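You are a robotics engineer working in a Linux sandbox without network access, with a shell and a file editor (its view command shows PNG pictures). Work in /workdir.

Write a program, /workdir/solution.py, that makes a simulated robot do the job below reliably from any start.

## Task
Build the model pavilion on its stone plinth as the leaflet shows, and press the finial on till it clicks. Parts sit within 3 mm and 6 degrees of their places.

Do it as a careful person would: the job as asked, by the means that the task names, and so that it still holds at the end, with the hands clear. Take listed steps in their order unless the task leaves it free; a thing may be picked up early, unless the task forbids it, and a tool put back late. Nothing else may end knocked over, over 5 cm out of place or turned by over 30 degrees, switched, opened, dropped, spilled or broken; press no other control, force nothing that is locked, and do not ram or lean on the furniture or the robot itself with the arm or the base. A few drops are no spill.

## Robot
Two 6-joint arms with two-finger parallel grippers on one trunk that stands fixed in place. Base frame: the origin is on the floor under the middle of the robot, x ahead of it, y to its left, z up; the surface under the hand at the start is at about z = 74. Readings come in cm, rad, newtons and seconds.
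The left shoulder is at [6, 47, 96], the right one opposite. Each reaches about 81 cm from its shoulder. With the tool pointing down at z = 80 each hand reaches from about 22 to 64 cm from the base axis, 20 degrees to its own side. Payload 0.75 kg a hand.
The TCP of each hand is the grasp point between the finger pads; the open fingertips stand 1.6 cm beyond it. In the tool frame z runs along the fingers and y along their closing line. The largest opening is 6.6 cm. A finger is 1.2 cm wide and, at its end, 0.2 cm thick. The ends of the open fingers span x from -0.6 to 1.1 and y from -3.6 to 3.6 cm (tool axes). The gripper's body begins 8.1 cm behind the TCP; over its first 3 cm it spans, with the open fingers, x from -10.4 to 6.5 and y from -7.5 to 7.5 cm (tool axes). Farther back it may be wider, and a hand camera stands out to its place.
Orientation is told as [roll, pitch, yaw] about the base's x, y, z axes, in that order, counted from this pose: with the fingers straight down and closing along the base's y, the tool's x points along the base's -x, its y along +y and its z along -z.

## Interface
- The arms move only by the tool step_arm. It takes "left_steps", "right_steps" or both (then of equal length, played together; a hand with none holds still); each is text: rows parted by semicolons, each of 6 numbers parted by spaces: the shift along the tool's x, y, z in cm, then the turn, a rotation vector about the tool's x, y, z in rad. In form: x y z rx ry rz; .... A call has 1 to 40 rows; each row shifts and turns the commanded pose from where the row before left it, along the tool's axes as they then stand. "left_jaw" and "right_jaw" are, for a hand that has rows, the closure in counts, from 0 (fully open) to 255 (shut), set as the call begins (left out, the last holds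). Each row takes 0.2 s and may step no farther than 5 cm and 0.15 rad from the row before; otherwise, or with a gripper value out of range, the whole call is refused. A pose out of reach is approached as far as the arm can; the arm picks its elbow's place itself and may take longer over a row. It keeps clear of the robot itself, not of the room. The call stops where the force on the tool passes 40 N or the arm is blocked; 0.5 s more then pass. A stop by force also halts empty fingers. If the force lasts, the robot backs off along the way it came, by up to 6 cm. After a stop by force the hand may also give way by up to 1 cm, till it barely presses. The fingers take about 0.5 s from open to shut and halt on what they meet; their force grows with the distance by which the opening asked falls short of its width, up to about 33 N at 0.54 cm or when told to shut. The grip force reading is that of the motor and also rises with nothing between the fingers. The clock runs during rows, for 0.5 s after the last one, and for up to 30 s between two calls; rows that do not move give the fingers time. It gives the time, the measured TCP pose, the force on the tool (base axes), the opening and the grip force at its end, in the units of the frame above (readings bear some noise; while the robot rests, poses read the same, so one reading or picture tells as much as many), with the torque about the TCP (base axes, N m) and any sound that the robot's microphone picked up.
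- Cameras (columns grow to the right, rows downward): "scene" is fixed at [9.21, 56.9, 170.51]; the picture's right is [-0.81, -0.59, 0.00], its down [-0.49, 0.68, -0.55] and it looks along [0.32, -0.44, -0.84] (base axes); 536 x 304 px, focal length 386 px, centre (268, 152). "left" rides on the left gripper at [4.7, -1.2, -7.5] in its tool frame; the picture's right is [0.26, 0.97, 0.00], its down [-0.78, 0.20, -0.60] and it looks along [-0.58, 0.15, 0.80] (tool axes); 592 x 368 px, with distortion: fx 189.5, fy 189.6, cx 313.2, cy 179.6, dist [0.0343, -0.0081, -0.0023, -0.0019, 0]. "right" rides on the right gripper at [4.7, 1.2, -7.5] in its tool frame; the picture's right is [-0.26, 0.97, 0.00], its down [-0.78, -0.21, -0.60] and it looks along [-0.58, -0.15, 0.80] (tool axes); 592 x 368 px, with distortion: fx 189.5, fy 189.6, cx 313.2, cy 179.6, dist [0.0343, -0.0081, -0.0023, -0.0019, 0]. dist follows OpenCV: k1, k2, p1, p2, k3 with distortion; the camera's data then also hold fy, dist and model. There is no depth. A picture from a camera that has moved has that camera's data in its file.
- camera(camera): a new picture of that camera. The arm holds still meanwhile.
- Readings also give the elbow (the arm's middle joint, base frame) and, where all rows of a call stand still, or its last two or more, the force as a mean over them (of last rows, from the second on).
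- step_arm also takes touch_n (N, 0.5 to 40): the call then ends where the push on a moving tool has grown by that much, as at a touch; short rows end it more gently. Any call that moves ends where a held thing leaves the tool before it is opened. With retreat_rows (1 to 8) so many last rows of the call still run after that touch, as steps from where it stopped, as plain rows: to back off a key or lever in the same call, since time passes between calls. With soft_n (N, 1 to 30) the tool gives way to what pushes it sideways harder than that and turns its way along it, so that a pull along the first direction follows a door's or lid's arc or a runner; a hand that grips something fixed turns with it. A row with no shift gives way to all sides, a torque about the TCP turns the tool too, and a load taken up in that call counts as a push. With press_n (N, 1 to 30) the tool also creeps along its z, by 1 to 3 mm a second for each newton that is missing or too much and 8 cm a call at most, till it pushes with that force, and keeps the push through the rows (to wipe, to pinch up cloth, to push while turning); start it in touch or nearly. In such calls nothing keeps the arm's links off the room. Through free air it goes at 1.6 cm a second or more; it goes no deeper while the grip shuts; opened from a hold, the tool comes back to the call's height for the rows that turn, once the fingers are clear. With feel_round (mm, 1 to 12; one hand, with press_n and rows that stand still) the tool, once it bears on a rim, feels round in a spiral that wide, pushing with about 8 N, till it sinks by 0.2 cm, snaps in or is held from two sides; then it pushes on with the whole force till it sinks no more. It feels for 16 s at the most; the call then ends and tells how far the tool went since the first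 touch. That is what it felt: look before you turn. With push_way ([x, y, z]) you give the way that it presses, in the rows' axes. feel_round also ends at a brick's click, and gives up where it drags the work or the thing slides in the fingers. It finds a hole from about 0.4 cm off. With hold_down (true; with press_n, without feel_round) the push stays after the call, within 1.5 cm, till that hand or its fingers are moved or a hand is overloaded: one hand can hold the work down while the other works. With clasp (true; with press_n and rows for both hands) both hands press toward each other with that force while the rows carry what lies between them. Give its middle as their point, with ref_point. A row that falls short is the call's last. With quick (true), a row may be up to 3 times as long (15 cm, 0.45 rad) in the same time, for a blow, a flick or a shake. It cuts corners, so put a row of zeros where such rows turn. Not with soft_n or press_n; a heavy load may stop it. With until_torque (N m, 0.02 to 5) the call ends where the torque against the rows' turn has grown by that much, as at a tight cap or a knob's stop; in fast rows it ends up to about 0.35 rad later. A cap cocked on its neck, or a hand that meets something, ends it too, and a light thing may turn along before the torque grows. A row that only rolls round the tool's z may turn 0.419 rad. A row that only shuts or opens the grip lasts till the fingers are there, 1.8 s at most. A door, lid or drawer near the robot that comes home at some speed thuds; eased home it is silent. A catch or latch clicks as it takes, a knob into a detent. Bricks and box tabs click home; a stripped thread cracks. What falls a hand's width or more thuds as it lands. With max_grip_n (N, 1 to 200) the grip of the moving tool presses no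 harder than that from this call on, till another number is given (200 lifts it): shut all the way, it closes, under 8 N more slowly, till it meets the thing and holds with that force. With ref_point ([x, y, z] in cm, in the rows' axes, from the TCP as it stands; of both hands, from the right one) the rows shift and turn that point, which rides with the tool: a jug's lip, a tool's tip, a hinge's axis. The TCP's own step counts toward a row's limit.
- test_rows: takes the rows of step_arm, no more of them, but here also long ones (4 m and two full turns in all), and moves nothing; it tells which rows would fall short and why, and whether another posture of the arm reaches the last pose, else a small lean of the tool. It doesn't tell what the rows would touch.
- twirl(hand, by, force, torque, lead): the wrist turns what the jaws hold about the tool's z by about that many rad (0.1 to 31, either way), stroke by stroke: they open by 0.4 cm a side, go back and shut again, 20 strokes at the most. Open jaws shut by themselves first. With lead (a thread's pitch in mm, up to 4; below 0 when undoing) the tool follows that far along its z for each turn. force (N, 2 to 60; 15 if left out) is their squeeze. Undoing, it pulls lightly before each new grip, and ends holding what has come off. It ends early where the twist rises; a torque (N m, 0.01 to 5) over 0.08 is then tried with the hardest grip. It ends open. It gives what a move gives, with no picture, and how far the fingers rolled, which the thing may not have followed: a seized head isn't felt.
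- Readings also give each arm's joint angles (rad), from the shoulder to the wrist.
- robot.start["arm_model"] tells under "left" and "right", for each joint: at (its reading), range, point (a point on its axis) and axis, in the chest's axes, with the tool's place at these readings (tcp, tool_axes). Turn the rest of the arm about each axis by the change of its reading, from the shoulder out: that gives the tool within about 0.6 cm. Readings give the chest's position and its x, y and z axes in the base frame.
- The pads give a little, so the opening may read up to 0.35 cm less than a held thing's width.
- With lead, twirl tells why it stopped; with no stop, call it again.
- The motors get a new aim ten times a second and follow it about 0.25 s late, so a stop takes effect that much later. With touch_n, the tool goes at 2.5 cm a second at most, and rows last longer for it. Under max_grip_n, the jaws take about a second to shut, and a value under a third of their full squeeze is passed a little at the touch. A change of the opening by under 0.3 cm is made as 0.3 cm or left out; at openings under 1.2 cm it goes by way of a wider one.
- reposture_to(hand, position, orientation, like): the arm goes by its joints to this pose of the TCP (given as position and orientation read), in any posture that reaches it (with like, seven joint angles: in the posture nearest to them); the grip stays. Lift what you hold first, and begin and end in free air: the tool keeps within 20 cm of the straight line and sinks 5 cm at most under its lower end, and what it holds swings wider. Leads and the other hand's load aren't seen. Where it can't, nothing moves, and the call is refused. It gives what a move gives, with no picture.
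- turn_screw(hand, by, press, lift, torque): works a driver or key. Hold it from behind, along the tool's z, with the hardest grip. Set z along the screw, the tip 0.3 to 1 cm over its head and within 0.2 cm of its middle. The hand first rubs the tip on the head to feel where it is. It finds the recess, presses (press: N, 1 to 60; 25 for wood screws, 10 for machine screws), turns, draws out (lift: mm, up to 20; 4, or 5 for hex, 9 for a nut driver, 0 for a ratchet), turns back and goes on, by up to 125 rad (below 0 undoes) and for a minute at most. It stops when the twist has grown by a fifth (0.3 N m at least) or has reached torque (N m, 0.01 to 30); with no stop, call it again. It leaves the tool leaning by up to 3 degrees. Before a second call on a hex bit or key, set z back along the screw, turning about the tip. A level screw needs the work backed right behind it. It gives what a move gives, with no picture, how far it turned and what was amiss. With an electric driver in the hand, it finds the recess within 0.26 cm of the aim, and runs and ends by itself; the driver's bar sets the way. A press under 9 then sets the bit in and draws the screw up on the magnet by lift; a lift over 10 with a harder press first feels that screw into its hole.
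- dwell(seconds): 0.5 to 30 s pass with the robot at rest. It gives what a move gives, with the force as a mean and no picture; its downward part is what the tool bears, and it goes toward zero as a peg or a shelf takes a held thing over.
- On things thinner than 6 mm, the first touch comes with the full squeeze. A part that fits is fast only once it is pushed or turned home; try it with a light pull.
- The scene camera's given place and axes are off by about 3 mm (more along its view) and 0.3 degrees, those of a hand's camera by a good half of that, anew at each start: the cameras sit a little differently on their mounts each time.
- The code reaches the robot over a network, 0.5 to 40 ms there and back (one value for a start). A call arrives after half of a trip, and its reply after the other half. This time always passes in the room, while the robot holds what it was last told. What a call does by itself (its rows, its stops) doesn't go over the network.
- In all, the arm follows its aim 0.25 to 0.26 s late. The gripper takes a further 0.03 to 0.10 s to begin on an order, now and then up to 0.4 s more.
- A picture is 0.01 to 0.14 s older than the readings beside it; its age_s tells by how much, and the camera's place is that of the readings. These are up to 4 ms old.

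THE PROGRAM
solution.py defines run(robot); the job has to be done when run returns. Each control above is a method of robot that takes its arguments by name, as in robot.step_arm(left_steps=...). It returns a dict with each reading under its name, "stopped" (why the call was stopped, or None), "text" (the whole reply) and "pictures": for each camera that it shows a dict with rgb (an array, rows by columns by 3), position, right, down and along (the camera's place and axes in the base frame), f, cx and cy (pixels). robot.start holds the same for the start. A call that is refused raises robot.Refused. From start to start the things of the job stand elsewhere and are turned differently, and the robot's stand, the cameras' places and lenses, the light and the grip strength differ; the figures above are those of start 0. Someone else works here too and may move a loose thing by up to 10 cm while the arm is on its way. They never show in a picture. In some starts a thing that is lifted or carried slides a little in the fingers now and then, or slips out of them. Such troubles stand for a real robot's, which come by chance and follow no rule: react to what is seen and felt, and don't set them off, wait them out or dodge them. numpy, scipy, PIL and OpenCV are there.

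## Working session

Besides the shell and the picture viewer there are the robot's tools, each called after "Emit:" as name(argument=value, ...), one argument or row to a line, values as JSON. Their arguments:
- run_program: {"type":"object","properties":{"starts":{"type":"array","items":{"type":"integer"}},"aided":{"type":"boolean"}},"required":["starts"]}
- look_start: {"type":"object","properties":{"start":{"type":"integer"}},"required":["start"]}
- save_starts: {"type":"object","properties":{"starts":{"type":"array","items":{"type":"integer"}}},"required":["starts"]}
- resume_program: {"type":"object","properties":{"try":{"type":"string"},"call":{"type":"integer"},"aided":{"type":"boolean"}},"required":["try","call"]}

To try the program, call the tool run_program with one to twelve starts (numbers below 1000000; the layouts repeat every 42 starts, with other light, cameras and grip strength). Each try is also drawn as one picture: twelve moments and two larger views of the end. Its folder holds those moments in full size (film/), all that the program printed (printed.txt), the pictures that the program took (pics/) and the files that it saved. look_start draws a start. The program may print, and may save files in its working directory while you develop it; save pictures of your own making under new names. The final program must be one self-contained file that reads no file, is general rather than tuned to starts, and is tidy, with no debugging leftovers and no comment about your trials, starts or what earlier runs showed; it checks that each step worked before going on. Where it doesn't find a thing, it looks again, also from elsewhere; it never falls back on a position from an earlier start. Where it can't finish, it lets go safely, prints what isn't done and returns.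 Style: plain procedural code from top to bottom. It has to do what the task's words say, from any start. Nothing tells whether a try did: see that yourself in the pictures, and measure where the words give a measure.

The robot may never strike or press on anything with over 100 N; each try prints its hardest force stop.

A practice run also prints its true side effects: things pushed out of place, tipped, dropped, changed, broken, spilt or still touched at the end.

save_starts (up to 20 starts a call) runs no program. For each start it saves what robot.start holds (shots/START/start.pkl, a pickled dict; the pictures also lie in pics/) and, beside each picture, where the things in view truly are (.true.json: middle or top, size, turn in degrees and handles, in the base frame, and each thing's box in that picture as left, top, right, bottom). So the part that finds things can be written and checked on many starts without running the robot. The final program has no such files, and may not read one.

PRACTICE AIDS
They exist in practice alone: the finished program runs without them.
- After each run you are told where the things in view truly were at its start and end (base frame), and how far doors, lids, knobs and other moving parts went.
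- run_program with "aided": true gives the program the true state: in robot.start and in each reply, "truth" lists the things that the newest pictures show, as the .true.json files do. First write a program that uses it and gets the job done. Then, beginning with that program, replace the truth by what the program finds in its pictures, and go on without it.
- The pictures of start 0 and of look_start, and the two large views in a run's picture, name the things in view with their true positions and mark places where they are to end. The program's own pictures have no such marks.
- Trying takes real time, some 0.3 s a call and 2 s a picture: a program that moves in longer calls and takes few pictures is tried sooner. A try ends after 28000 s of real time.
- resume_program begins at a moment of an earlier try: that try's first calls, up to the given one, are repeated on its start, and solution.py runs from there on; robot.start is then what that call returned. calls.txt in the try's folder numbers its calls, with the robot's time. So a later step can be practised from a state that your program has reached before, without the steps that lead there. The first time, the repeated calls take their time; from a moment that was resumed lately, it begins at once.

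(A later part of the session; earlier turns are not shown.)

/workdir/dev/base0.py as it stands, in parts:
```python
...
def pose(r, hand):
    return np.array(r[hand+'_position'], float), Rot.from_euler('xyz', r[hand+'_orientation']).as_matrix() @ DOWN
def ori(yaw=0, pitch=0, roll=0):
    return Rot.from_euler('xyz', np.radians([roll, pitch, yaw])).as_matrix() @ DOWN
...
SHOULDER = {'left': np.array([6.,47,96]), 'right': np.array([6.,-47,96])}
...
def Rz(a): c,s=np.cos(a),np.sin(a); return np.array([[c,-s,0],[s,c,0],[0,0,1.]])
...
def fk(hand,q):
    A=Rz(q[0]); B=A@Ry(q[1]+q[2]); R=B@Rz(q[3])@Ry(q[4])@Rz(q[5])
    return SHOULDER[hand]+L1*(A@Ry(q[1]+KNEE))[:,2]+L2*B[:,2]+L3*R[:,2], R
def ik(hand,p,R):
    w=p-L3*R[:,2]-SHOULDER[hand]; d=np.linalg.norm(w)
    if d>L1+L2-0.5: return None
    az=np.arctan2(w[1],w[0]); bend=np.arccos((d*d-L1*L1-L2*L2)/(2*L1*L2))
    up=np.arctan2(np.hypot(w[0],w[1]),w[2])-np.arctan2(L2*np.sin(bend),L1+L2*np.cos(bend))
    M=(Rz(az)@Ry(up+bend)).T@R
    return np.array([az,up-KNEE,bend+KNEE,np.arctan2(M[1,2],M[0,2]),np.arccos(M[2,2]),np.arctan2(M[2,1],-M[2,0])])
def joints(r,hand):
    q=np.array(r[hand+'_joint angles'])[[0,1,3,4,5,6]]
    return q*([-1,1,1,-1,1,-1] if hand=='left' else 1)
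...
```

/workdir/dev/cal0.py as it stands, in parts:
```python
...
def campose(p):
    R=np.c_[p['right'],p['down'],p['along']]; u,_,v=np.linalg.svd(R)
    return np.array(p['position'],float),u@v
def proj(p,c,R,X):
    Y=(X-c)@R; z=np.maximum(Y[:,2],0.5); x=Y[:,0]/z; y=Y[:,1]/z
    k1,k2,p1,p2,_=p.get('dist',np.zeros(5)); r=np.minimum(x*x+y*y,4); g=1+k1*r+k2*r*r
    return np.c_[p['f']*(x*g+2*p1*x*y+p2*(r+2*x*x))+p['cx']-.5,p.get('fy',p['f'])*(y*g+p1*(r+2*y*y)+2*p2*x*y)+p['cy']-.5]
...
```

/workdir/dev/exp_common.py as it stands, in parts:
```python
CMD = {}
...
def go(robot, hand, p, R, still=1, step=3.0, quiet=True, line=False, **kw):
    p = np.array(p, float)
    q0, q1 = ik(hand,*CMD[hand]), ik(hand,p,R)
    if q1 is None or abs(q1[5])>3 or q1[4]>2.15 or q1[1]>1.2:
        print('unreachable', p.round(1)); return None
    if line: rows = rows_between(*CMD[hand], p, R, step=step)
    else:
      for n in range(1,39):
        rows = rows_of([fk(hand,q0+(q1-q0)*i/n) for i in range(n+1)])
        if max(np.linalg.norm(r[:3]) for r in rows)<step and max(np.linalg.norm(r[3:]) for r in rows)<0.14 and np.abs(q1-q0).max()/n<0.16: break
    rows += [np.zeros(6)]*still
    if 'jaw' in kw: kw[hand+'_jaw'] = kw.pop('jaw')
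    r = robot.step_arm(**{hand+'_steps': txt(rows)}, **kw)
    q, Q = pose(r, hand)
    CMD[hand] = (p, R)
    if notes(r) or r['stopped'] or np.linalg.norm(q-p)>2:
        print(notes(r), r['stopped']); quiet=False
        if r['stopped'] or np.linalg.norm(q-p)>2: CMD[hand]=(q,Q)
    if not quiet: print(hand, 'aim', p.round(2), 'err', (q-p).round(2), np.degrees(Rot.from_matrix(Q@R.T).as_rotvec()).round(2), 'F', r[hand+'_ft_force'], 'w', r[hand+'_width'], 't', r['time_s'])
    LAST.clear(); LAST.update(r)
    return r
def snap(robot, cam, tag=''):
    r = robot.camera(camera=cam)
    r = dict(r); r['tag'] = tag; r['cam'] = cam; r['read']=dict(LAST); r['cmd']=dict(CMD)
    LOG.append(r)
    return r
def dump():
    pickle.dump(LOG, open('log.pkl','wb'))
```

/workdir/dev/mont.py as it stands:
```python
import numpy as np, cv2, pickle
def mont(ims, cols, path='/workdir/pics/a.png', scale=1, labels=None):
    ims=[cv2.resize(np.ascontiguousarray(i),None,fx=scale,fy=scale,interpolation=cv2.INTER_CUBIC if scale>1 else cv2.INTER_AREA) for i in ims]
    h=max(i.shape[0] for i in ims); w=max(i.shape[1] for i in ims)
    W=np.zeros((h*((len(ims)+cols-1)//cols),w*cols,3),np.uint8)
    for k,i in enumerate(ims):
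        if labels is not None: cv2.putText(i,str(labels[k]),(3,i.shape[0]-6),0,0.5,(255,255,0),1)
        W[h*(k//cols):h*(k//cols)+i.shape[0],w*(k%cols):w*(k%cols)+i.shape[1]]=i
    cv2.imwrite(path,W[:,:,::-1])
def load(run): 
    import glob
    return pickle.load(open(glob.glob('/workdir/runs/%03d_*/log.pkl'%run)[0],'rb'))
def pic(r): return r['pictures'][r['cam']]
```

```bash
cd /workdir; sed -i 's/np.linalg.norm(q-p)>2/np.linalg.norm(q-p)>4/g' dev/exp_common.py; cat > dev/e3.py <<'EOF'
import time
def run(robot):
    np.set_printoptions(linewidth=200,suppress=True)
    for h in ('left','right'): CMD[h] = pose(robot.start, h)
    go(robot,'left',[30,47,100],ori(0))
    r=robot.test_rows(left_steps='0 0 1 0 0 0; -50 0 0 0 0 0'); print({k:v for k,v in r.items()})
    F=[]
    def rec(tag,h,q,r): F.append((tag,h,q.copy(),ik(h,*pose(r,h)),joints(r,h),r[h+'_ft_force'],r[h+'_torque'],r['time_s']))
    for h in ('right','left'):
        r=go(robot,h,[42,-7 if h=='right' else 7,90],ori(45 if h=='right' else -45,-10))
        q=ik(h,*CMD[h]); rec('go',h,q,r)
        for k in range(5): rec('dwell',h,q,robot.dwell(seconds=0.5))
        for k in range(5): rec('zero',h,q,robot.step_arm(**{h+'_steps':'0 0 0 0 0 0'}))
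        for j,d in [(2,0.02),(1,-0.03),(1,-0.03),(1,0.03),(1,0.03),(4,0.03),(0,0.02)]:
            q[j]+=d; rec('j%d %+.2f'%(j,d),h,q,go(robot,h,*fk(h,q),still=0))
            for k in range(2): rec('dwell',h,q,robot.dwell(seconds=0.5))
            rec('dwell',h,q,robot.dwell(seconds=3))
            for k in range(2): rec('zero',h,q,robot.step_arm(**{h+'_steps':'0 0 0 0 0 0'}))
        go(robot,h,[30,SHOULDER[h][1],100],ori(0))
    pickle.dump(F,open('fric.pkl','wb'))
EOF
cat dev/base0.py dev/exp_common.py dev/e3.py > solution.py
cat > dev/showf.py <<'EOF'
import sys,glob; sys.path.insert(0,'/workdir/dev')
from base0 import *
np.set_printoptions(linewidth=220,suppress=True)
def jac(h,q):
    p,R=fk(h,q); J=[]
    for j in range(6):
        p2,R2=fk(h,q+1e-5*np.eye(6)[j]); J.append(np.r_[(p2-p)/100,Rot.from_matrix(R2@R.T).as_rotvec()]/1e-5)
    return np.array(J).T
def getf(n): return pickle.load(open(glob.glob('/workdir/runs/%03d_*/fric.pkl'%n)[0],'rb'))
if __name__=='__main__':
  for tag,h,q,m,jj,f,tq,t in getf(int(sys.argv[1]))[int(sys.argv[2]):int(sys.argv[3])]:
    print('%-9s'%tag,t,' '.join('%5.1f'%v for v in 1000*(m-q)),'|',' '.join('%5.2f'%v for v in -jac(h,m).T@np.r_[f,tq]))
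EOF
```

```text
(no output)
```

Emit:
run_program(
  starts=[14],
)

```text
start 14: the program ran to its end; ended at 143 s after 110 calls; force stops 0; side effects: none; picture: runs/008_start14/film.png
truly, at the start (base frame, cm): stone plinth middle [39.3, -9.1, 75.2], turned 55.0 degrees; pavilion column middle [32.5, 28.8, 80.2], turned -86.0 degrees; pavilion column middle [32.9, 23.2, 80.2], turned -86.0 degrees; pavilion column middle [26.9, 28.4, 80.2], turned -86.0 degrees; pavilion column middle [27.3, 22.8, 80.2], turned -86.0 degrees; pavilion railing middle [30.5, 17.8, 77.1], turned 4.0 degrees; pavilion railing middle [30.8, 13.3, 77.1], turned 4.0 degrees; pavilion railing middle [31.2, 8.8, 77.1], turned 4.0 degrees; model table middle [61.7, 19.3, 75.9], turned 143.0 degrees; pavilion beam middle [36.2, 38.4, 74.7], turned -43.0 degrees; pavilion beam middle [39.9, 13.7, 74.7], turned -96.0 degrees; pavilion beam middle [46.4, 22.1, 74.7], turned -108.0 degrees; pavilion beam middle [55.6, 19.7, 74.7], turned -84.0 degrees; large pavilion roof middle [44.9, -33.4, 76.6], turned -88.0 degrees; pavilion lantern middle [22.8, -44.3, 75.9], turned 4.0 degrees; small pavilion roof middle [24.5, -34.1, 76.7], turned -79.0 degrees
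truly, at the end (base frame, cm): stone plinth middle [39.3, -9.1, 75.2], turned 55.0 degrees; pavilion column middle [32.5, 28.8, 80.2], turned -86.0 degrees; pavilion column middle [32.9, 23.2, 80.2], turned -86.0 degrees; pavilion column middle [26.9, 28.4, 80.2], turned -86.0 degrees; pavilion column middle [27.3, 22.8, 80.2], turned -86.0 degrees; pavilion railing middle [30.5, 17.8, 77.1], turned 4.0 degrees; pavilion railing middle [30.8, 13.3, 77.1], turned 4.0 degrees; pavilion railing middle [31.2, 8.8, 77.1], turned 4.0 degrees; model table middle [61.7, 19.3, 75.9], turned 143.0 degrees; pavilion beam middle [36.2, 38.4, 74.7], turned -43.0 degrees; pavilion beam middle [39.9, 13.7, 74.7], turned -96.0 degrees; pavilion beam middle [46.4, 22.1, 74.7], turned -108.0 degrees; pavilion beam middle [55.6, 19.7, 74.7], turned -84.0 degrees; large pavilion roof middle [44.9, -33.4, 76.6], turned -88.0 degrees; pavilion lantern middle [22.8, -44.3, 75.9], turned 4.0 degrees; small pavilion roof middle [24.5, -34.1, 76.7], turned -79.0 degrees
{'stopped': None, 'text': 'left hand would fall short: row 2 (row 2: the arm is stretched; short by 18.1 cm and 0.0 rad; no clear posture reaches the last pose from here)', 'left hand would fall short': 'row 2 (row 2: the arm is stretched; short by 18.1 cm and 0.0 rad; no clear posture reaches the last pose from here)', 'pictures': {}}
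```

```bash
cd /workdir; python3 dev/showf.py 8 0 47
```

```text
go        4.9   0.8  -5.0 -13.3   3.7   8.6   4.3 |  0.03  1.38  0.85 -0.09  0.05 -0.07
dwell     5.9   0.8  -5.0 -13.3   3.7   8.6   4.3 |  0.12  1.16  0.92 -0.11  0.20 -0.14
dwell     6.9   0.8  -5.0 -13.3   3.7   8.6   4.3 | -0.22  1.24  0.64 -0.12 -0.06 -0.06
dwell     7.9   0.8  -5.0 -13.3   3.7   8.6   4.3 | -0.03  0.99  0.74 -0.09  0.13 -0.10
dwell     8.9   0.8  -5.0 -13.3   3.7   8.6   4.3 | -0.21  1.48  0.72 -0.18 -0.11 -0.12
dwell     9.9   0.8  -5.0 -13.3   3.7   8.6   4.3 | -0.38  0.86  0.53 -0.21 -0.01 -0.11
zero      10.7   0.8  -5.0 -13.3   3.7   8.6   4.3 |  0.34  0.76  0.65  0.03  0.14 -0.09
zero      11.4   0.8  -5.0 -13.3   3.7   8.6   4.3 | -0.18  1.51  0.99 -0.14  0.11 -0.11
zero      12.1   0.8  -5.0 -13.3   3.7   8.6   4.3 | -0.22  1.17  0.70 -0.17 -0.01 -0.09
zero      12.8   0.8  -5.0 -13.3   3.7   8.6   4.3 | -0.47  0.85  0.26 -0.30 -0.23 -0.14
zero      13.5   0.8  -5.0 -13.3   3.7   8.6   4.3 |  0.08  0.35  0.05 -0.04 -0.18 -0.06
j2 +0.02  14.2   0.1  -5.1  -9.8   4.5   5.3   1.6 | -0.07  1.43  0.47 -0.07 -0.17 -0.09
dwell     15.2   0.4  -2.2 -10.6   4.9  10.1   1.8 |  0.07  0.15 -1.06 -0.04 -0.86 -0.06
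dwell     16.3   0.4  -2.2 -10.6   4.9  10.1   1.8 | -0.20  0.58 -0.83 -0.11 -0.85 -0.06
dwell     19.8   0.4  -2.2 -10.6   4.9  10.1   1.8 |  0.21 -0.06 -1.05  0.04 -0.75 -0.07
zero      20.5   0.4  -2.2 -10.6   4.9  10.1   1.8 |  0.20  0.15 -1.07  0.04 -0.87 -0.08
zero      21.2   0.4  -2.2 -10.6   4.9  10.1   1.8 | -0.09  0.17 -0.55 -0.10 -0.46 -0.07
j1 -0.03  22.1  -0.1  24.4  -9.6   4.8  10.5   1.3 | -0.38 -0.46  1.32 -0.09  1.28 -0.06
dwell     23.1  -0.9  24.8 -10.1   5.1  12.6   0.3 | -0.63 -0.90  0.48 -0.24  0.81 -0.08
dwell     24.1  -0.9  24.8 -10.1   5.1  12.6   0.3 | -0.51 -1.27  0.07 -0.22  0.63 -0.08
dwell     27.7  -0.9  24.8 -10.1   5.1  12.6   0.3 | -0.21 -1.40  0.38 -0.05  0.93 -0.06
zero      28.4  -0.9  24.8 -10.1   5.1  12.6   0.3 |  0.13 -0.83  0.38  0.07  0.74 -0.02
zero      29.1  -0.9  24.8 -10.1   5.1  12.6   0.3 | -0.05 -1.12  0.49 -0.03  0.92 -0.07
j1 -0.03  29.8  -1.1  20.0  -9.1   5.9   6.3  -0.5 | -0.07 -0.40  2.06 -0.13  1.74 -0.08
dwell     30.8  -1.1  20.0  -9.1   5.9   6.3  -0.5 | -0.03 -0.55  2.17 -0.06  1.87 -0.08
dwell     31.8  -1.1  20.0  -9.1   5.9   6.3  -0.5 | -0.26  0.15  2.41 -0.20  1.79 -0.05
dwell     35.3  -1.1  20.0  -9.1   5.9   6.3  -0.5 |  0.00  0.10  2.36 -0.04  1.78 -0.03
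zero      36.0  -1.1  20.0  -9.1   5.9   6.3  -0.5 |  0.27  0.00  2.46  0.02  1.89 -0.06
zero      36.8  -1.1  20.0  -9.1   5.9   6.3  -0.5 |  0.03 -0.32  2.17 -0.07  1.80 -0.06
j1 +0.03  37.5  -0.6  -7.0  -9.9   6.0   8.1  -0.1 |  0.26  0.99  0.33  0.00 -0.18 -0.04
dwell     38.5  -0.6  -6.9  -9.8   6.0   7.9  -0.1 | -0.04  1.12  0.21 -0.08 -0.32 -0.06
dwell     39.5  -0.6  -6.9  -9.8   6.0   7.9  -0.1 | -0.25  0.54 -0.23 -0.15 -0.44 -0.05
dwell     43.0  -0.6  -6.9  -9.8   6.0   7.9  -0.1 | -0.28  1.14  0.31 -0.16 -0.24 -0.04
zero      43.7  -0.6  -6.9  -9.8   6.0   7.9  -0.1 |  0.27  1.10  0.40  0.01 -0.16 -0.05
zero      44.5  -0.6  -6.9  -9.8   6.0   7.9  -0.1 | -0.16  0.60  0.07 -0.12 -0.22 -0.06
j1 +0.03  45.2  -0.5  -7.7  -7.0   5.7   5.0   0.4 | -0.28  0.42 -0.21 -0.10 -0.38 -0.00
dwell     46.2  -0.7  -5.6  -9.0   5.8   6.8   0.2 | -0.37  0.81 -0.20 -0.16 -0.48 -0.05
dwell     47.2  -0.7  -5.6  -9.0   5.8   6.8   0.2 | -0.06  0.35 -0.61 -0.05 -0.61 -0.04
dwell     50.7  -0.7  -5.6  -9.0   5.8   6.8   0.2 | -0.03  0.84 -0.33 -0.08 -0.59 -0.07
zero      51.4  -0.7  -5.6  -9.0   5.8   6.8   0.2 |  0.04  0.23 -0.57 -0.02 -0.53 -0.05
zero      52.1  -0.7  -5.6  -9.0   5.8   6.8   0.2 |  0.12  1.11 -0.02 -0.00 -0.48 -0.05
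j4 +0.03  52.9  -0.8  -5.9  -8.8   5.3   1.0   0.4 | -0.16  1.14  1.00 -0.02  0.36  0.01
dwell     53.9  -0.8  -6.7  -6.7   5.3  -0.3   0.5 | -0.02  1.39  1.02 -0.04  0.28 -0.07
dwell     54.9  -0.8  -6.7  -6.7   5.3  -0.3   0.5 | -0.13  0.57  0.52 -0.02  0.21 -0.03
dwell     58.4  -0.8  -6.7  -6.7   5.3  -0.3   0.5 | -0.06  1.22  1.02  0.00  0.32 -0.05
zero      59.1  -0.8  -6.7  -6.7   5.3  -0.3   0.5 | -0.45  1.08  1.16 -0.12  0.50 -0.01
zero      59.8  -0.8  -6.7  -6.7   5.3  -0.3   0.5 | -0.24  0.75  0.87 -0.02  0.42 -0.00
```

```bash
cd /workdir; cat > dev/e3.py <<'EOF'
def run(robot):
    for h in ('left','right'): CMD[h] = pose(robot.start, h)
    go(robot,'left',[30,47,100],ori(0))
    F=[]
    def rec(tag,h,q,r): F.append((tag,h,q.copy(),ik(h,*pose(r,h)),joints(r,h),r[h+'_ft_force'],r[h+'_torque'],r['time_s']))
    for h in ('right',):
        r=go(robot,h,[42,-7 if h=='right' else 7,90],ori(45 if h=='right' else -45,-10))
        q=ik(h,*CMD[h])
        for j in (0,1,2,4,3):
            for d in [0.003]*8+[-0.003]*(20 if j==1 else 12):
                q[j]+=d; rec('j%d'%j,h,q,go(robot,h,*fk(h,q),still=4))
    pickle.dump(F,open('fric.pkl','wb'))
EOF
cat dev/base0.py dev/exp_common.py dev/e3.py > solution.py
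```

```text
(no output)
```

Emit:
run_program(
  starts=[0,1,2],
)

```text
start 0: the program ran to its end; ended at 170 s after 110 calls; force stops 0; side effects: none; picture: runs/009_start0/film.png
truly, at the start (base frame, cm): 
truly, at the end (base frame, cm):

start 1: the program ran to its end; ended at 169 s after 110 calls; force stops 0; side effects: none; picture: runs/009_start1/film.png
truly, at the start (base frame, cm): 
truly, at the end (base frame, cm):

start 2: the program ran to its end; ended at 171 s after 110 calls; force stops 0; side effects: none; picture: runs/009_start2/film.png
truly, at the start (base frame, cm): 
truly, at the end (base frame, cm):
```

```bash
cd /workdir; ls runs; cat > dev/plot.py <<'EOF'
import numpy as np, cv2
COL=[(200,0,0),(0,160,0),(0,0,255),(200,140,0),(200,0,200),(0,170,170),(0,0,0)]
def plot(series,w=1400,h=300,lim=None,grid=None):
    im=np.full((h,w,3),255,np.uint8); lo,hi=lim or (min(np.nanmin(s[0]) for s in series),max(np.nanmax(s[0]) for s in series))
    Y=lambda v:(h-5-(np.array(v)-lo)/(hi-lo)*(h-10))
    if grid:
        for g in np.arange(np.ceil(lo/grid),hi/grid)*grid:
            cv2.line(im,(0,int(Y(g))),(w,int(Y(g))),(220,220,220)); cv2.putText(im,'%g'%g,(0,int(Y(g))),0,0.35,(0,0,0))
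    for v,c,t in series:
        P=np.c_[20+np.arange(len(v))*(w-25)/len(v),Y(v)].astype(np.int32)
        cv2.polylines(im,[P],False,COL[c],1,cv2.LINE_AA)
        if t:
            for p in P: cv2.circle(im,tuple(map(int,p)),2,COL[c],-1)
    return im
EOF
cd dev; python3 -c "
from showf import *
from plot import *
from mont import *
ims=[]
for n in (9,10,11):
    F=getf(n); q=np.array([f[2] for f in F]); m=np.array([f[3] for f in F]); q0=q[0].copy()
    ims.append(plot([(1000*(a[:,j]-q0[j]),j,a is m) for j in range(5) for a in (q,m)],grid=10))
mont(ims,1)
"
```

```text
001_start0
004_start14
005_start14
006_start14
007_start14
008_start14
009_start0
009_start1
009_start2Traceback (most recent call last):
  File "<string>", line 7, in <module>
    F=getf(n); q=np.array([f[2] for f in F]); m=np.array([f[3] for f in F]); q0=q[0].copy()
  File "/workdir/dev/showf.py", line 9, in getf
    def getf(n): return pickle.load(open(glob.glob('/workdir/runs/%03d_*/fric.pkl'%n)[0],'rb'))
                                         ~~~~~~~~~~~~~~~~~~~~~~~~~~~~~~~~~~~~~~~~~~~~^^^
IndexError: list index out of range
```

View /workdir/pics/a.png

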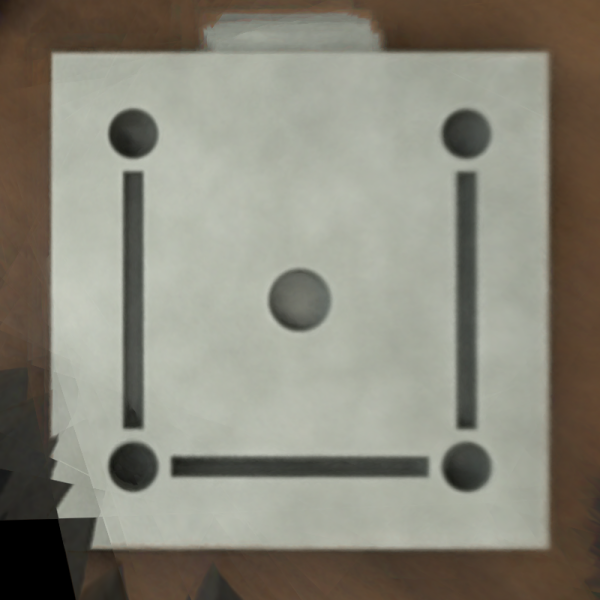

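```bash
cd /workdir/dev; sed -i "s/def getf(n): return pickle.load(open(glob.glob('\/workdir\/runs\/%03d_\*\/fric.pkl'%n)\[0\],'rb'))/def getf(n,s='*'): return pickle.load(open(glob.glob('\/workdir\/runs\/%03d_start%s\/fric.pkl'%(n,s))[0],'rb'))/" showf.py; python3 -c "
from showf import *
from plot import *
from mont import *
ims=[]
for n in (0,1,2):
    F=getf(9,n); q=np.array([f[2] for f in F]); m=np.array([f[3] for f in F]); q0=q[0].copy()
    ims.append(plot([(1000*(a[:,j]-q0[j]),j,a is m) for j in range(5) for a in (q,m)],grid=10))
mont(ims,1)
"
```

```text
(no output)
```

View /workdir/pics/a.png

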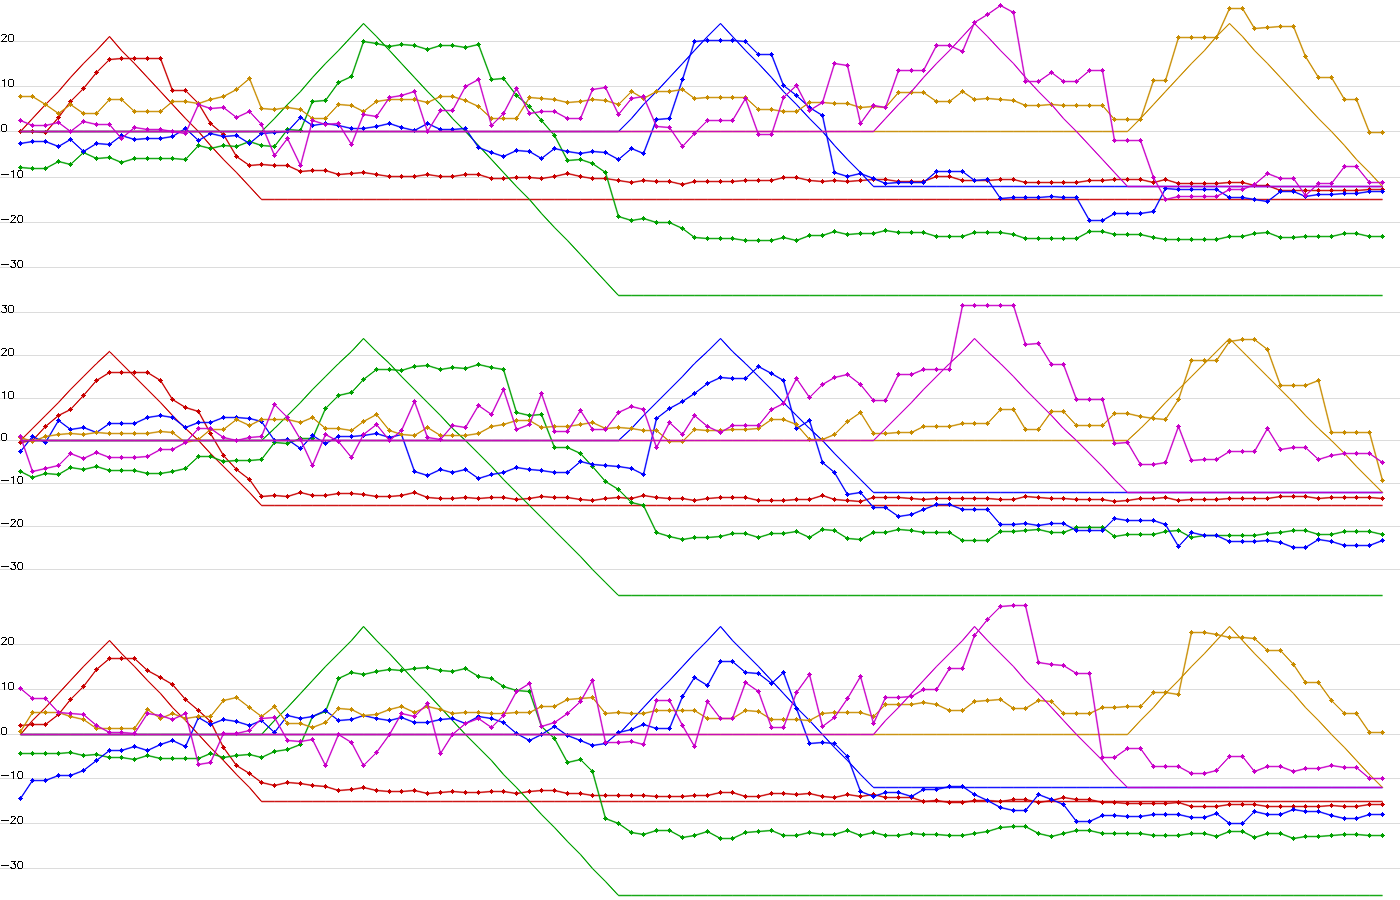

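```bash
cd /workdir/dev; python3 -c "
from showf import *
from plot import *
from mont import *
ims=[]
for n in (0,1,2):
    F=getf(9,n); q=np.array([f[2] for f in F]); m=np.array([f[3] for f in F]); q0=q[0].copy()
    p0=fk('right',q0)[0]; A=Rz(q0[0])
    c=np.array([(fk('right',x)[0]-p0)@A for x in q]); g=np.array([(fk('right',x)[0]-p0)@A for x in m])
    ims.append(plot([(10*(a[:,j]),j,a is g) for j in range(3) for a in (c,g)]+[(np.array([np.array(f[5])@A for f in F])[:,0],6,0)],grid=2,lim=(-10,22)))
mont(ims,1)
"
```

```text
(no output)
```

View /workdir/pics/a.png

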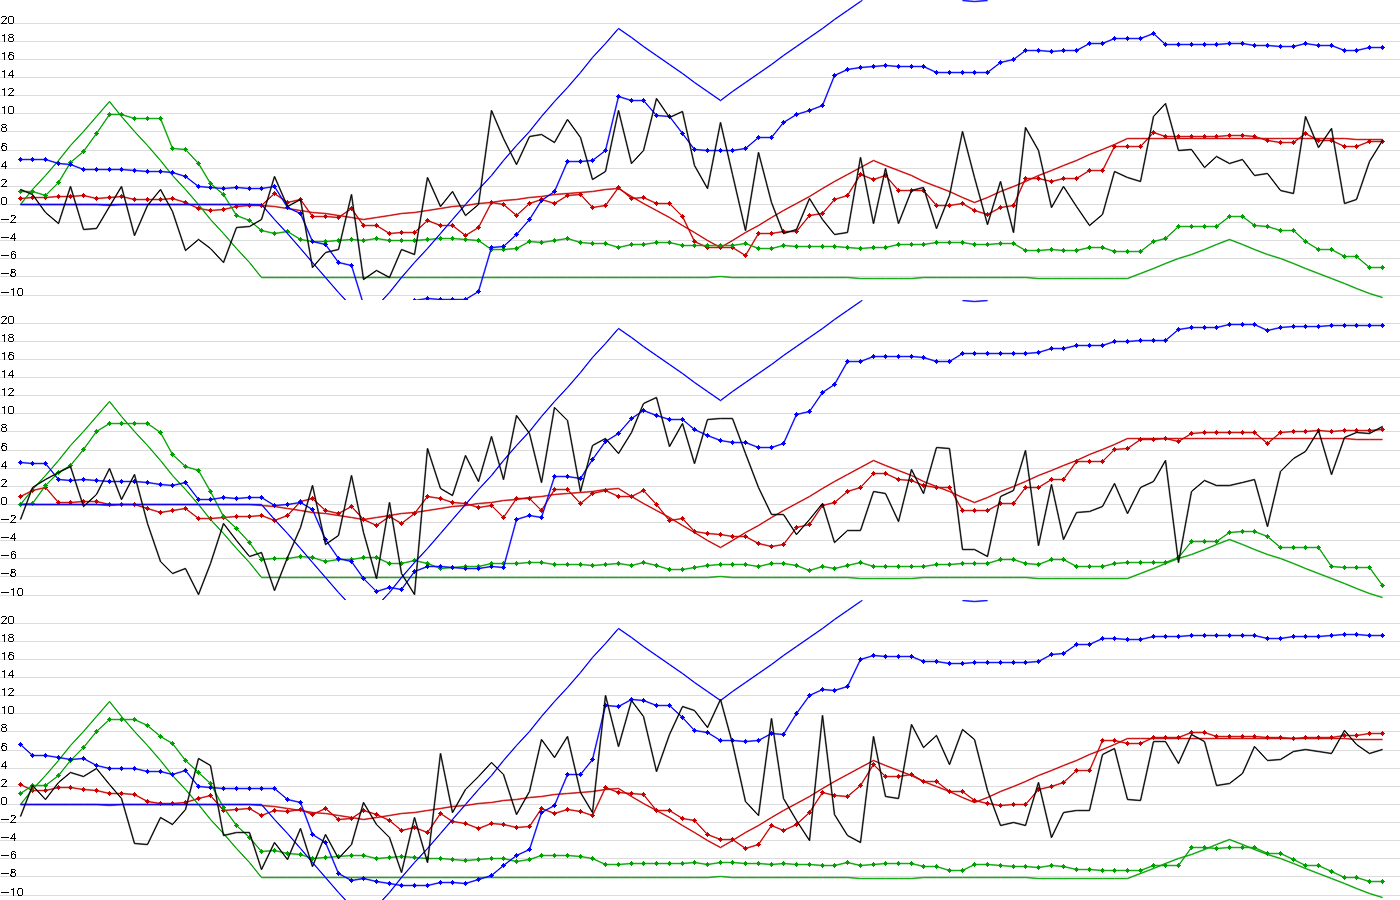

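```bash
cd /workdir/dev; cat > stat.py <<'EOF'
from cal0 import *
S=[pickle.load(open('/workdir/shots/%d/start.pkl'%s,'rb')) for s in range(40)]
M={h:cv2.dilate((np.percentile([d['pictures'][h]['rgb'][...,0] for d in S],70,axis=0)<75).astype(np.uint8),np.ones((7,7))) for h in ('left','right')}
M['scene']=np.zeros((304,536),np.uint8)
k=2.5
gx,gy=np.meshgrid(np.arange(20,85,1/k),np.arange(-45,40,1/k)); Q=np.c_[gx.ravel(),gy.ravel(),np.full(gx.size,76.4)]
def templ(yaw):
    t=(np.arange(4*53)-105.5)/4/k; X,Y=np.meshgrid(t,t); c,s=np.cos(yaw),np.sin(yaw); x=c*X+s*Y;y=-s*X+c*Y
    v=((abs(x)<8.2)&(abs(y)<8.2))*1.0
    dark=(np.hypot(abs(x)-5.5,abs(y)-5.5)<.83)|((abs(abs(x)-5.5)<.35)&(abs(y)<4.25))|((abs(y-5.5)<.35)&(abs(x)<4.25))|(np.hypot(x,y)<1)
    v[dark]=-2
    return cv2.GaussianBlur(cv2.resize(v.astype(np.float32),(53,53),interpolation=cv2.INTER_AREA),(0,0),0.7)
Y=np.radians(np.arange(0,360,5)); T=[templ(y) for y in Y]
out=[]
for s,d in enumerate(S):
    best=(0,)
    for cam,p in d['pictures'].items():
        u=proj(p,*campose(p),Q).astype(np.float32).reshape(gx.shape+(2,))
        g=cv2.remap(p['rgb'][...,2].astype(np.float32),u,None,cv2.INTER_LINEAR,borderValue=50)+np.random.normal(0,3,gx.shape).astype(np.float32)
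        for y,t in zip(Y,T):
            _,v,_,l=cv2.minMaxLoc(cv2.matchTemplate(g,t,cv2.TM_CCOEFF_NORMED))
            if v>best[0]: best=(v,cam,20+(l[0]+26)/k,-45+(l[1]+26)/k,np.degrees(y))
    x,y=best[2:4]; out.append(best)
    print('%d: %.2f %s (%.0f,%.0f) yaw %.0f L %.0f R %.0f'%(s,best[0],best[1][0],x,y,best[4],np.hypot(x-6,y-47),np.hypot(x-6,y+47)),end=' | ' if s%3<2 else '\n')
pickle.dump(out,open('plinths.pkl','wb'))
EOF
mv stat.py stats1.py; python3 stats1.py
```

```text
0: 0.64 s (36,1) yaw 95 L 55 R 56 | 1: 0.69 s (46,-3) yaw 280 L 64 R 59 | 2: 0.63 s (51,0) yaw 270 L 65 R 65
3: 0.45 r (48,2) yaw 295 L 61 R 64 | 4: 0.57 l (51,4) yaw 290 L 62 R 68 | 5: 0.56 r (42,6) yaw 70 L 55 R 64
6: 0.70 s (35,4) yaw 225 L 52 R 59 | 7: 0.62 r (46,-9) yaw 280 L 69 R 55 | 8: 0.65 s (32,-5) yaw 185 L 58 R 50
9: 0.55 r (50,2) yaw 265 L 63 R 66 | 10: 0.69 s (53,-9) yaw 270 L 73 R 60 | 11: 0.61 r (51,-13) yaw 340 L 75 R 57
12: 0.57 r (50,5) yaw 265 L 60 R 68 | 13: 0.62 r (53,-1) yaw 280 L 67 R 66 | 14: 0.72 r (38,-8) yaw 55 L 64 R 50
15: 0.70 s (34,-12) yaw 15 L 65 R 45 | 16: 0.51 r (52,-5) yaw 5 L 70 R 63 | 17: 0.49 r (47,-5) yaw 285 L 67 R 59
18: 0.56 r (56,8) yaw 95 L 63 R 74 | 19: 0.70 r (59,-13) yaw 355 L 80 R 63 | 20: 0.68 r (47,-7) yaw 85 L 68 R 57
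21: 0.68 s (52,-11) yaw 205 L 73 R 58 | 22: 0.58 r (44,-8) yaw 330 L 66 R 54 | 23: 0.65 r (46,-8) yaw 20 L 68 R 56
24: 0.69 l (43,-6) yaw 195 L 65 R 55 | 25: 0.63 r (40,-3) yaw 265 L 61 R 56 | 26: 0.68 s (56,-1) yaw 355 L 70 R 68
27: 0.63 r (31,-9) yaw 120 L 61 R 46 | 28: 0.66 r (43,3) yaw 320 L 58 R 62 | 29: 0.68 s (48,-1) yaw 275 L 64 R 63
30: 0.74 s (38,-5) yaw 260 L 61 R 53 | 31: 0.48 s (55,-0) yaw 125 L 68 R 68 | 32: 0.59 r (38,-9) yaw 80 L 64 R 50
33: 0.68 s (40,-4) yaw 295 L 61 R 55 | 34: 0.58 r (44,-5) yaw 95 L 65 R 57 | 35: 0.67 s (49,-6) yaw 280 L 69 R 59
36: 0.47 s (33,-17) yaw 85 L 69 R 40 | 37: 0.71 r (32,-7) yaw 260 L 60 R 48 | 38: 0.58 r (49,-1) yaw 95 L 65 R 63
39: 0.59 r (41,-5) yaw 275 L 63 R 55 | 
```

```bash
cd /workdir; cat > dev/e4.py <<'EOF'
def run(robot):
    for h in ('left','right'): CMD[h] = pose(robot.start, h)
    go(robot,'right',[30,-47,100],ori(0))
    h='left'
    for R in (ori(-60,-35),ori(-60,-10)):
        go(robot,h,[38,-5.5,84],R,jaw=255)
        for z in (80,78,77,76,75,73,71):
            go(robot,h,[38,-5.5,z],R,line=True,step=0.5,quiet=False)
        go(robot,h,[38,-5.5,84],R,line=True)
    go(robot,'left',[40,0,95],ori(-60,-20))
    go(robot,'left',[30,47,100],ori(0))
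    h='right'
    W=Rz(np.radians(55)); o=np.array([38.4,-8.47,76.4])
    R=ori(55,0)
    go(robot,h,o+W@[-10.5,3,12],R,jaw=255)
    go(robot,h,o+W@[-10.5,3,0.2],R,line=True)
    for x in (-9,-8.5,-8,-7.5,-7,-6):
        r=go(robot,h,o+W@[x,3,0.2],R,line=True,step=0.5,quiet=False)
        if r['stopped']: break
    go(robot,h,o+W@[-10.5,3,0.2],R,line=True)
    go(robot,h,o+W@[-10.5,3,12],R,line=True)
    print([t for t in snap(robot,'scene')['truth'] if 'plinth' in t['name']])
EOF
cat dev/base0.py dev/exp_common.py dev/e4.py > solution.py
```

```text
(no output)
```

Emit:
run_program(
  starts=[14],
  aided=true,
)

```text
start 14: the program ran to its end; ended at 53 s after 32 calls; force stops 2, the hardest at 40 N; side effects: none; picture: runs/010_start14/film.png
truly, at the start (base frame, cm): stone plinth middle [39.3, -9.1, 75.2], turned 55.0 degrees; pavilion column middle [32.5, 28.8, 80.2], turned -86.0 degrees; pavilion column middle [32.9, 23.2, 80.2], turned -86.0 degrees; pavilion column middle [26.9, 28.4, 80.2], turned -86.0 degrees; pavilion column middle [27.3, 22.8, 80.2], turned -86.0 degrees; pavilion railing middle [30.5, 17.8, 77.1], turned 4.0 degrees; pavilion railing middle [30.8, 13.3, 77.1], turned 4.0 degrees; pavilion railing middle [31.2, 8.8, 77.1], turned 4.0 degrees; model table middle [61.7, 19.3, 75.9], turned 143.0 degrees; pavilion beam middle [36.2, 38.4, 74.7], turned -43.0 degrees; pavilion beam middle [39.9, 13.7, 74.7], turned -96.0 degrees; pavilion beam middle [46.4, 22.1, 74.7], turned -108.0 degrees; pavilion beam middle [55.6, 19.7, 74.7], turned -84.0 degrees; large pavilion roof middle [44.9, -33.4, 76.6], turned -88.0 degrees; pavilion lantern middle [22.8, -44.3, 75.9], turned 4.0 degrees; small pavilion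 roof middle [24.5, -34.1, 76.7], turned -79.0 degrees
truly, at the end (base frame, cm): stone plinth middle [40.3, -7.9, 75.2], turned 54.0 degrees; pavilion column middle [32.5, 28.8, 80.2], turned -86.0 degrees; pavilion column middle [32.9, 23.2, 80.2], turned -86.0 degrees; pavilion column middle [26.9, 28.4, 80.2], turned -86.0 degrees; pavilion column middle [27.3, 22.8, 80.2], turned -86.0 degrees; pavilion railing middle [30.5, 17.8, 77.1], turned 4.0 degrees; pavilion railing middle [30.8, 13.3, 77.1], turned 4.0 degrees; pavilion railing middle [31.2, 8.8, 77.1], turned 4.0 degrees; model table middle [61.7, 19.3, 75.9], turned 143.0 degrees; pavilion beam middle [36.2, 38.4, 74.7], turned -43.0 degrees; pavilion beam middle [39.9, 13.7, 74.7], turned -96.0 degrees; pavilion beam middle [46.4, 22.1, 74.7], turned -108.0 degrees; pavilion beam middle [55.6, 19.7, 74.7], turned -84.0 degrees; large pavilion roof middle [44.9, -33.4, 76.6], turned -88.0 degrees; pavilion lantern middle [22.8, -44.3, 75.9], turned 4.0 degrees; small pavilion roof middle [24.5, -34.1, 76.7], turned -79.0 degrees
t at 40 N (the readings are from after the stop); the commanded pose is now the measured one'] stopped in row 3 (left hand): the force on the tool passed its limit at 40 N (the readings are from after the stop); the commanded pose is now the measured one
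left aim [38.  -5.5 71. ] err [ 0.73 -1.55  7.22] [-3.9  -2.47 -0.68] F [-4.3, 7.4, 1.7] w 0.0 t 30.8
['stops so far: 2, the hardest at 40 N'] None
left aim [38.  -5.5 84. ] err [-0.42  0.4  -1.52] [ 1.16  0.8  -0.35] F [2.2, -3.0, -4.0] w 0.0 t 32.1
['stops so far: 2, the hardest at 40 N'] None
left aim [40.  0. 95.] err [-0.19  0.13 -0.73] [0.46 0.58 0.32] F [7.6, -9.9, 0.1] w 0.0 t 33.8
['stops so far: 2, the hardest at 40 N'] None
left aim [ 30.  47. 100.] err [ 0.05 -0.08 -0.4 ] [-1.89 -0.1  -0.63] F [5.3, -0.3, 2.0] w 0.0 t 38.8
['stops so far: 2, the hardest at 40 N'] None
right aim [ 29.92 -15.35  88.4 ] err [-0.24 -0.01  0.31] [ 0.42  0.4  -0.57] F [-4.2, -4.6, 0.4] w 0.0 t 42.3
['stops so far: 2, the hardest at 40 N'] None
right aim [ 29.92 -15.35  76.6 ] err [0.33 0.64 0.58] [ 0.98 -0.2  -0.51] F [-0.4, 0.5, 2.9] w 0.0 t 43.9
['stops so far: 2, the hardest at 40 N'] None
right aim [ 30.78 -14.12  76.6 ] err [-0.06  0.1   0.22] [ 0.3   0.42 -0.51] F [-5.9, -7.2, 3.8] w 0.0 t 45.2
['stops so far: 2, the hardest at 40 N'] None
right aim [ 31.07 -13.71  76.6 ] err [-0.34 -0.29  0.22] [-0.45  0.95 -0.52] F [-8.7, -11.6, 8.5] w 0.0 t 46.1
['stops so far: 2, the hardest at 40 N'] None
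right aim [ 31.35 -13.3   76.6 ] err [-0.61 -0.69  0.22] [-1.15  1.45 -0.52] F [-13.4, -18.2, 15.9] w 0.0 t 47.0
['stops so far: 2, the hardest at 40 N'] None
right aim [ 31.64 -12.89  76.6 ] err [-0.9  -1.09  0.23] [-1.77  1.96 -0.52] F [-16.8, -23.4, 18.2] w 0.0 t 47.9
['stops so far: 2, the hardest at 40 N'] None
right aim [ 31.93 -12.48  76.6 ] err [-0.85 -1.03  0.25] [-1.77  1.96 -0.58] F [-15.5, -20.7, 17.1] w 0.0 t 48.9
['stops so far: 2, the hardest at 40 N'] None
right aim [ 32.5  -11.66  76.6 ] err [-0.83 -0.92  0.25] [-1.8   2.12 -0.81] F [-13.0, -19.2, 14.8] w 0.0 t 50.0
['stops so far: 2, the hardest at 40 N'] None
right aim [ 29.92 -15.35  76.6 ] err [-0.15  0.22 -0.26] [-0.03  0.65 -0.51] F [3.0, 5.5, -4.0] w 0.0 t 51.1
['stops so far: 2, the hardest at 40 N'] None
right aim [ 29.92 -15.35  88.4 ] err [-0.36 -0.04 -0.61] [-0.42  1.   -0.23] F [-0.2, 1.9, -3.6] w 0.0 t 52.6
[{'name': 'stone plinth', 'centre': [40.3, -7.9, 75.2], 'size': [16.4, 18.6, 2.4], 'yaw': 54.0, 'tilt': 0, 'foot_top_z': [74.0, 76.4]}]
```

```bash
cd /workdir; head -8 runs/010*/printed.txt | cut -c1-200
```

```text
left aim [38.  -5.5 80. ] err [0.03 0.14 0.  ] [0.66 0.11 0.17] F [-3.4, 4.3, 2.8] w 0.0 t 10.2
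left aim [38.  -5.5 78. ] err [ 0.11 -0.01  0.5 ] [ 0.11 -0.21  0.06] F [-4.9, 6.8, 6.3] w 0.0 t 11.8
left aim [38.  -5.5 77. ] err [ 0.44 -0.48  1.49] [-0.93 -0.81  0.06] F [-6.9, 9.4, 13.2] w 0.0 t 12.9
left aim [38.  -5.5 76. ] err [ 0.69 -0.87  2.47] [-1.93 -1.48  0.02] F [-7.5, 10.6, 18.7] w 0.0 t 14.0
left aim [38.  -5.5 75. ] err [ 0.91 -1.24  3.46] [-2.83 -2.1   0.09] F [-8.8, 11.6, 23.1] w 0.0 t 15.1
[] None
left aim [38.  -5.5 73. ] err [ 1.39 -1.98  5.47] [-4.86 -3.17  0.14] F [-11.8, 15.9, 33.3] w 0.0 t 16.6
['stops so far: 1, the hardest at 40 N', 'stopped in row 3 (left hand): the force on the tool passed its limit at 40 N (the readings are from after the stop); the commanded pose is now the measured on
```

```bash
cd /workdir/dev; python3 -c "
from cal0 import *
L=load(6)
print([(r['read']['time_s'],t['centre'][:2],t['yaw']) for r in L for t in r['truth'] if t['name']=='roof finial'])
L5=load(5)
print([(i,t['centre'][:2],t['yaw']) for i,r in enumerate(L5) for t in r['truth'] if t['name']=='roof finial'][::4])
def crop(i,x,y,w=110,h=90): return pic(L[i])['rgb'][max(0,y-h//2):max(0,y-h//2)+h,x-w//2:x+w//2]
mont([crop(34,235,65),crop(39,295,105),crop(42,415,45),crop(46,290,185),crop(28,272,105),crop(19,305,118),crop(19,170,115),crop(22,322,175),crop(46,215,98)],3,scale=4)
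"
```

```text
[(142.4, [42.9, -61.5], -144.0)]
[]
```

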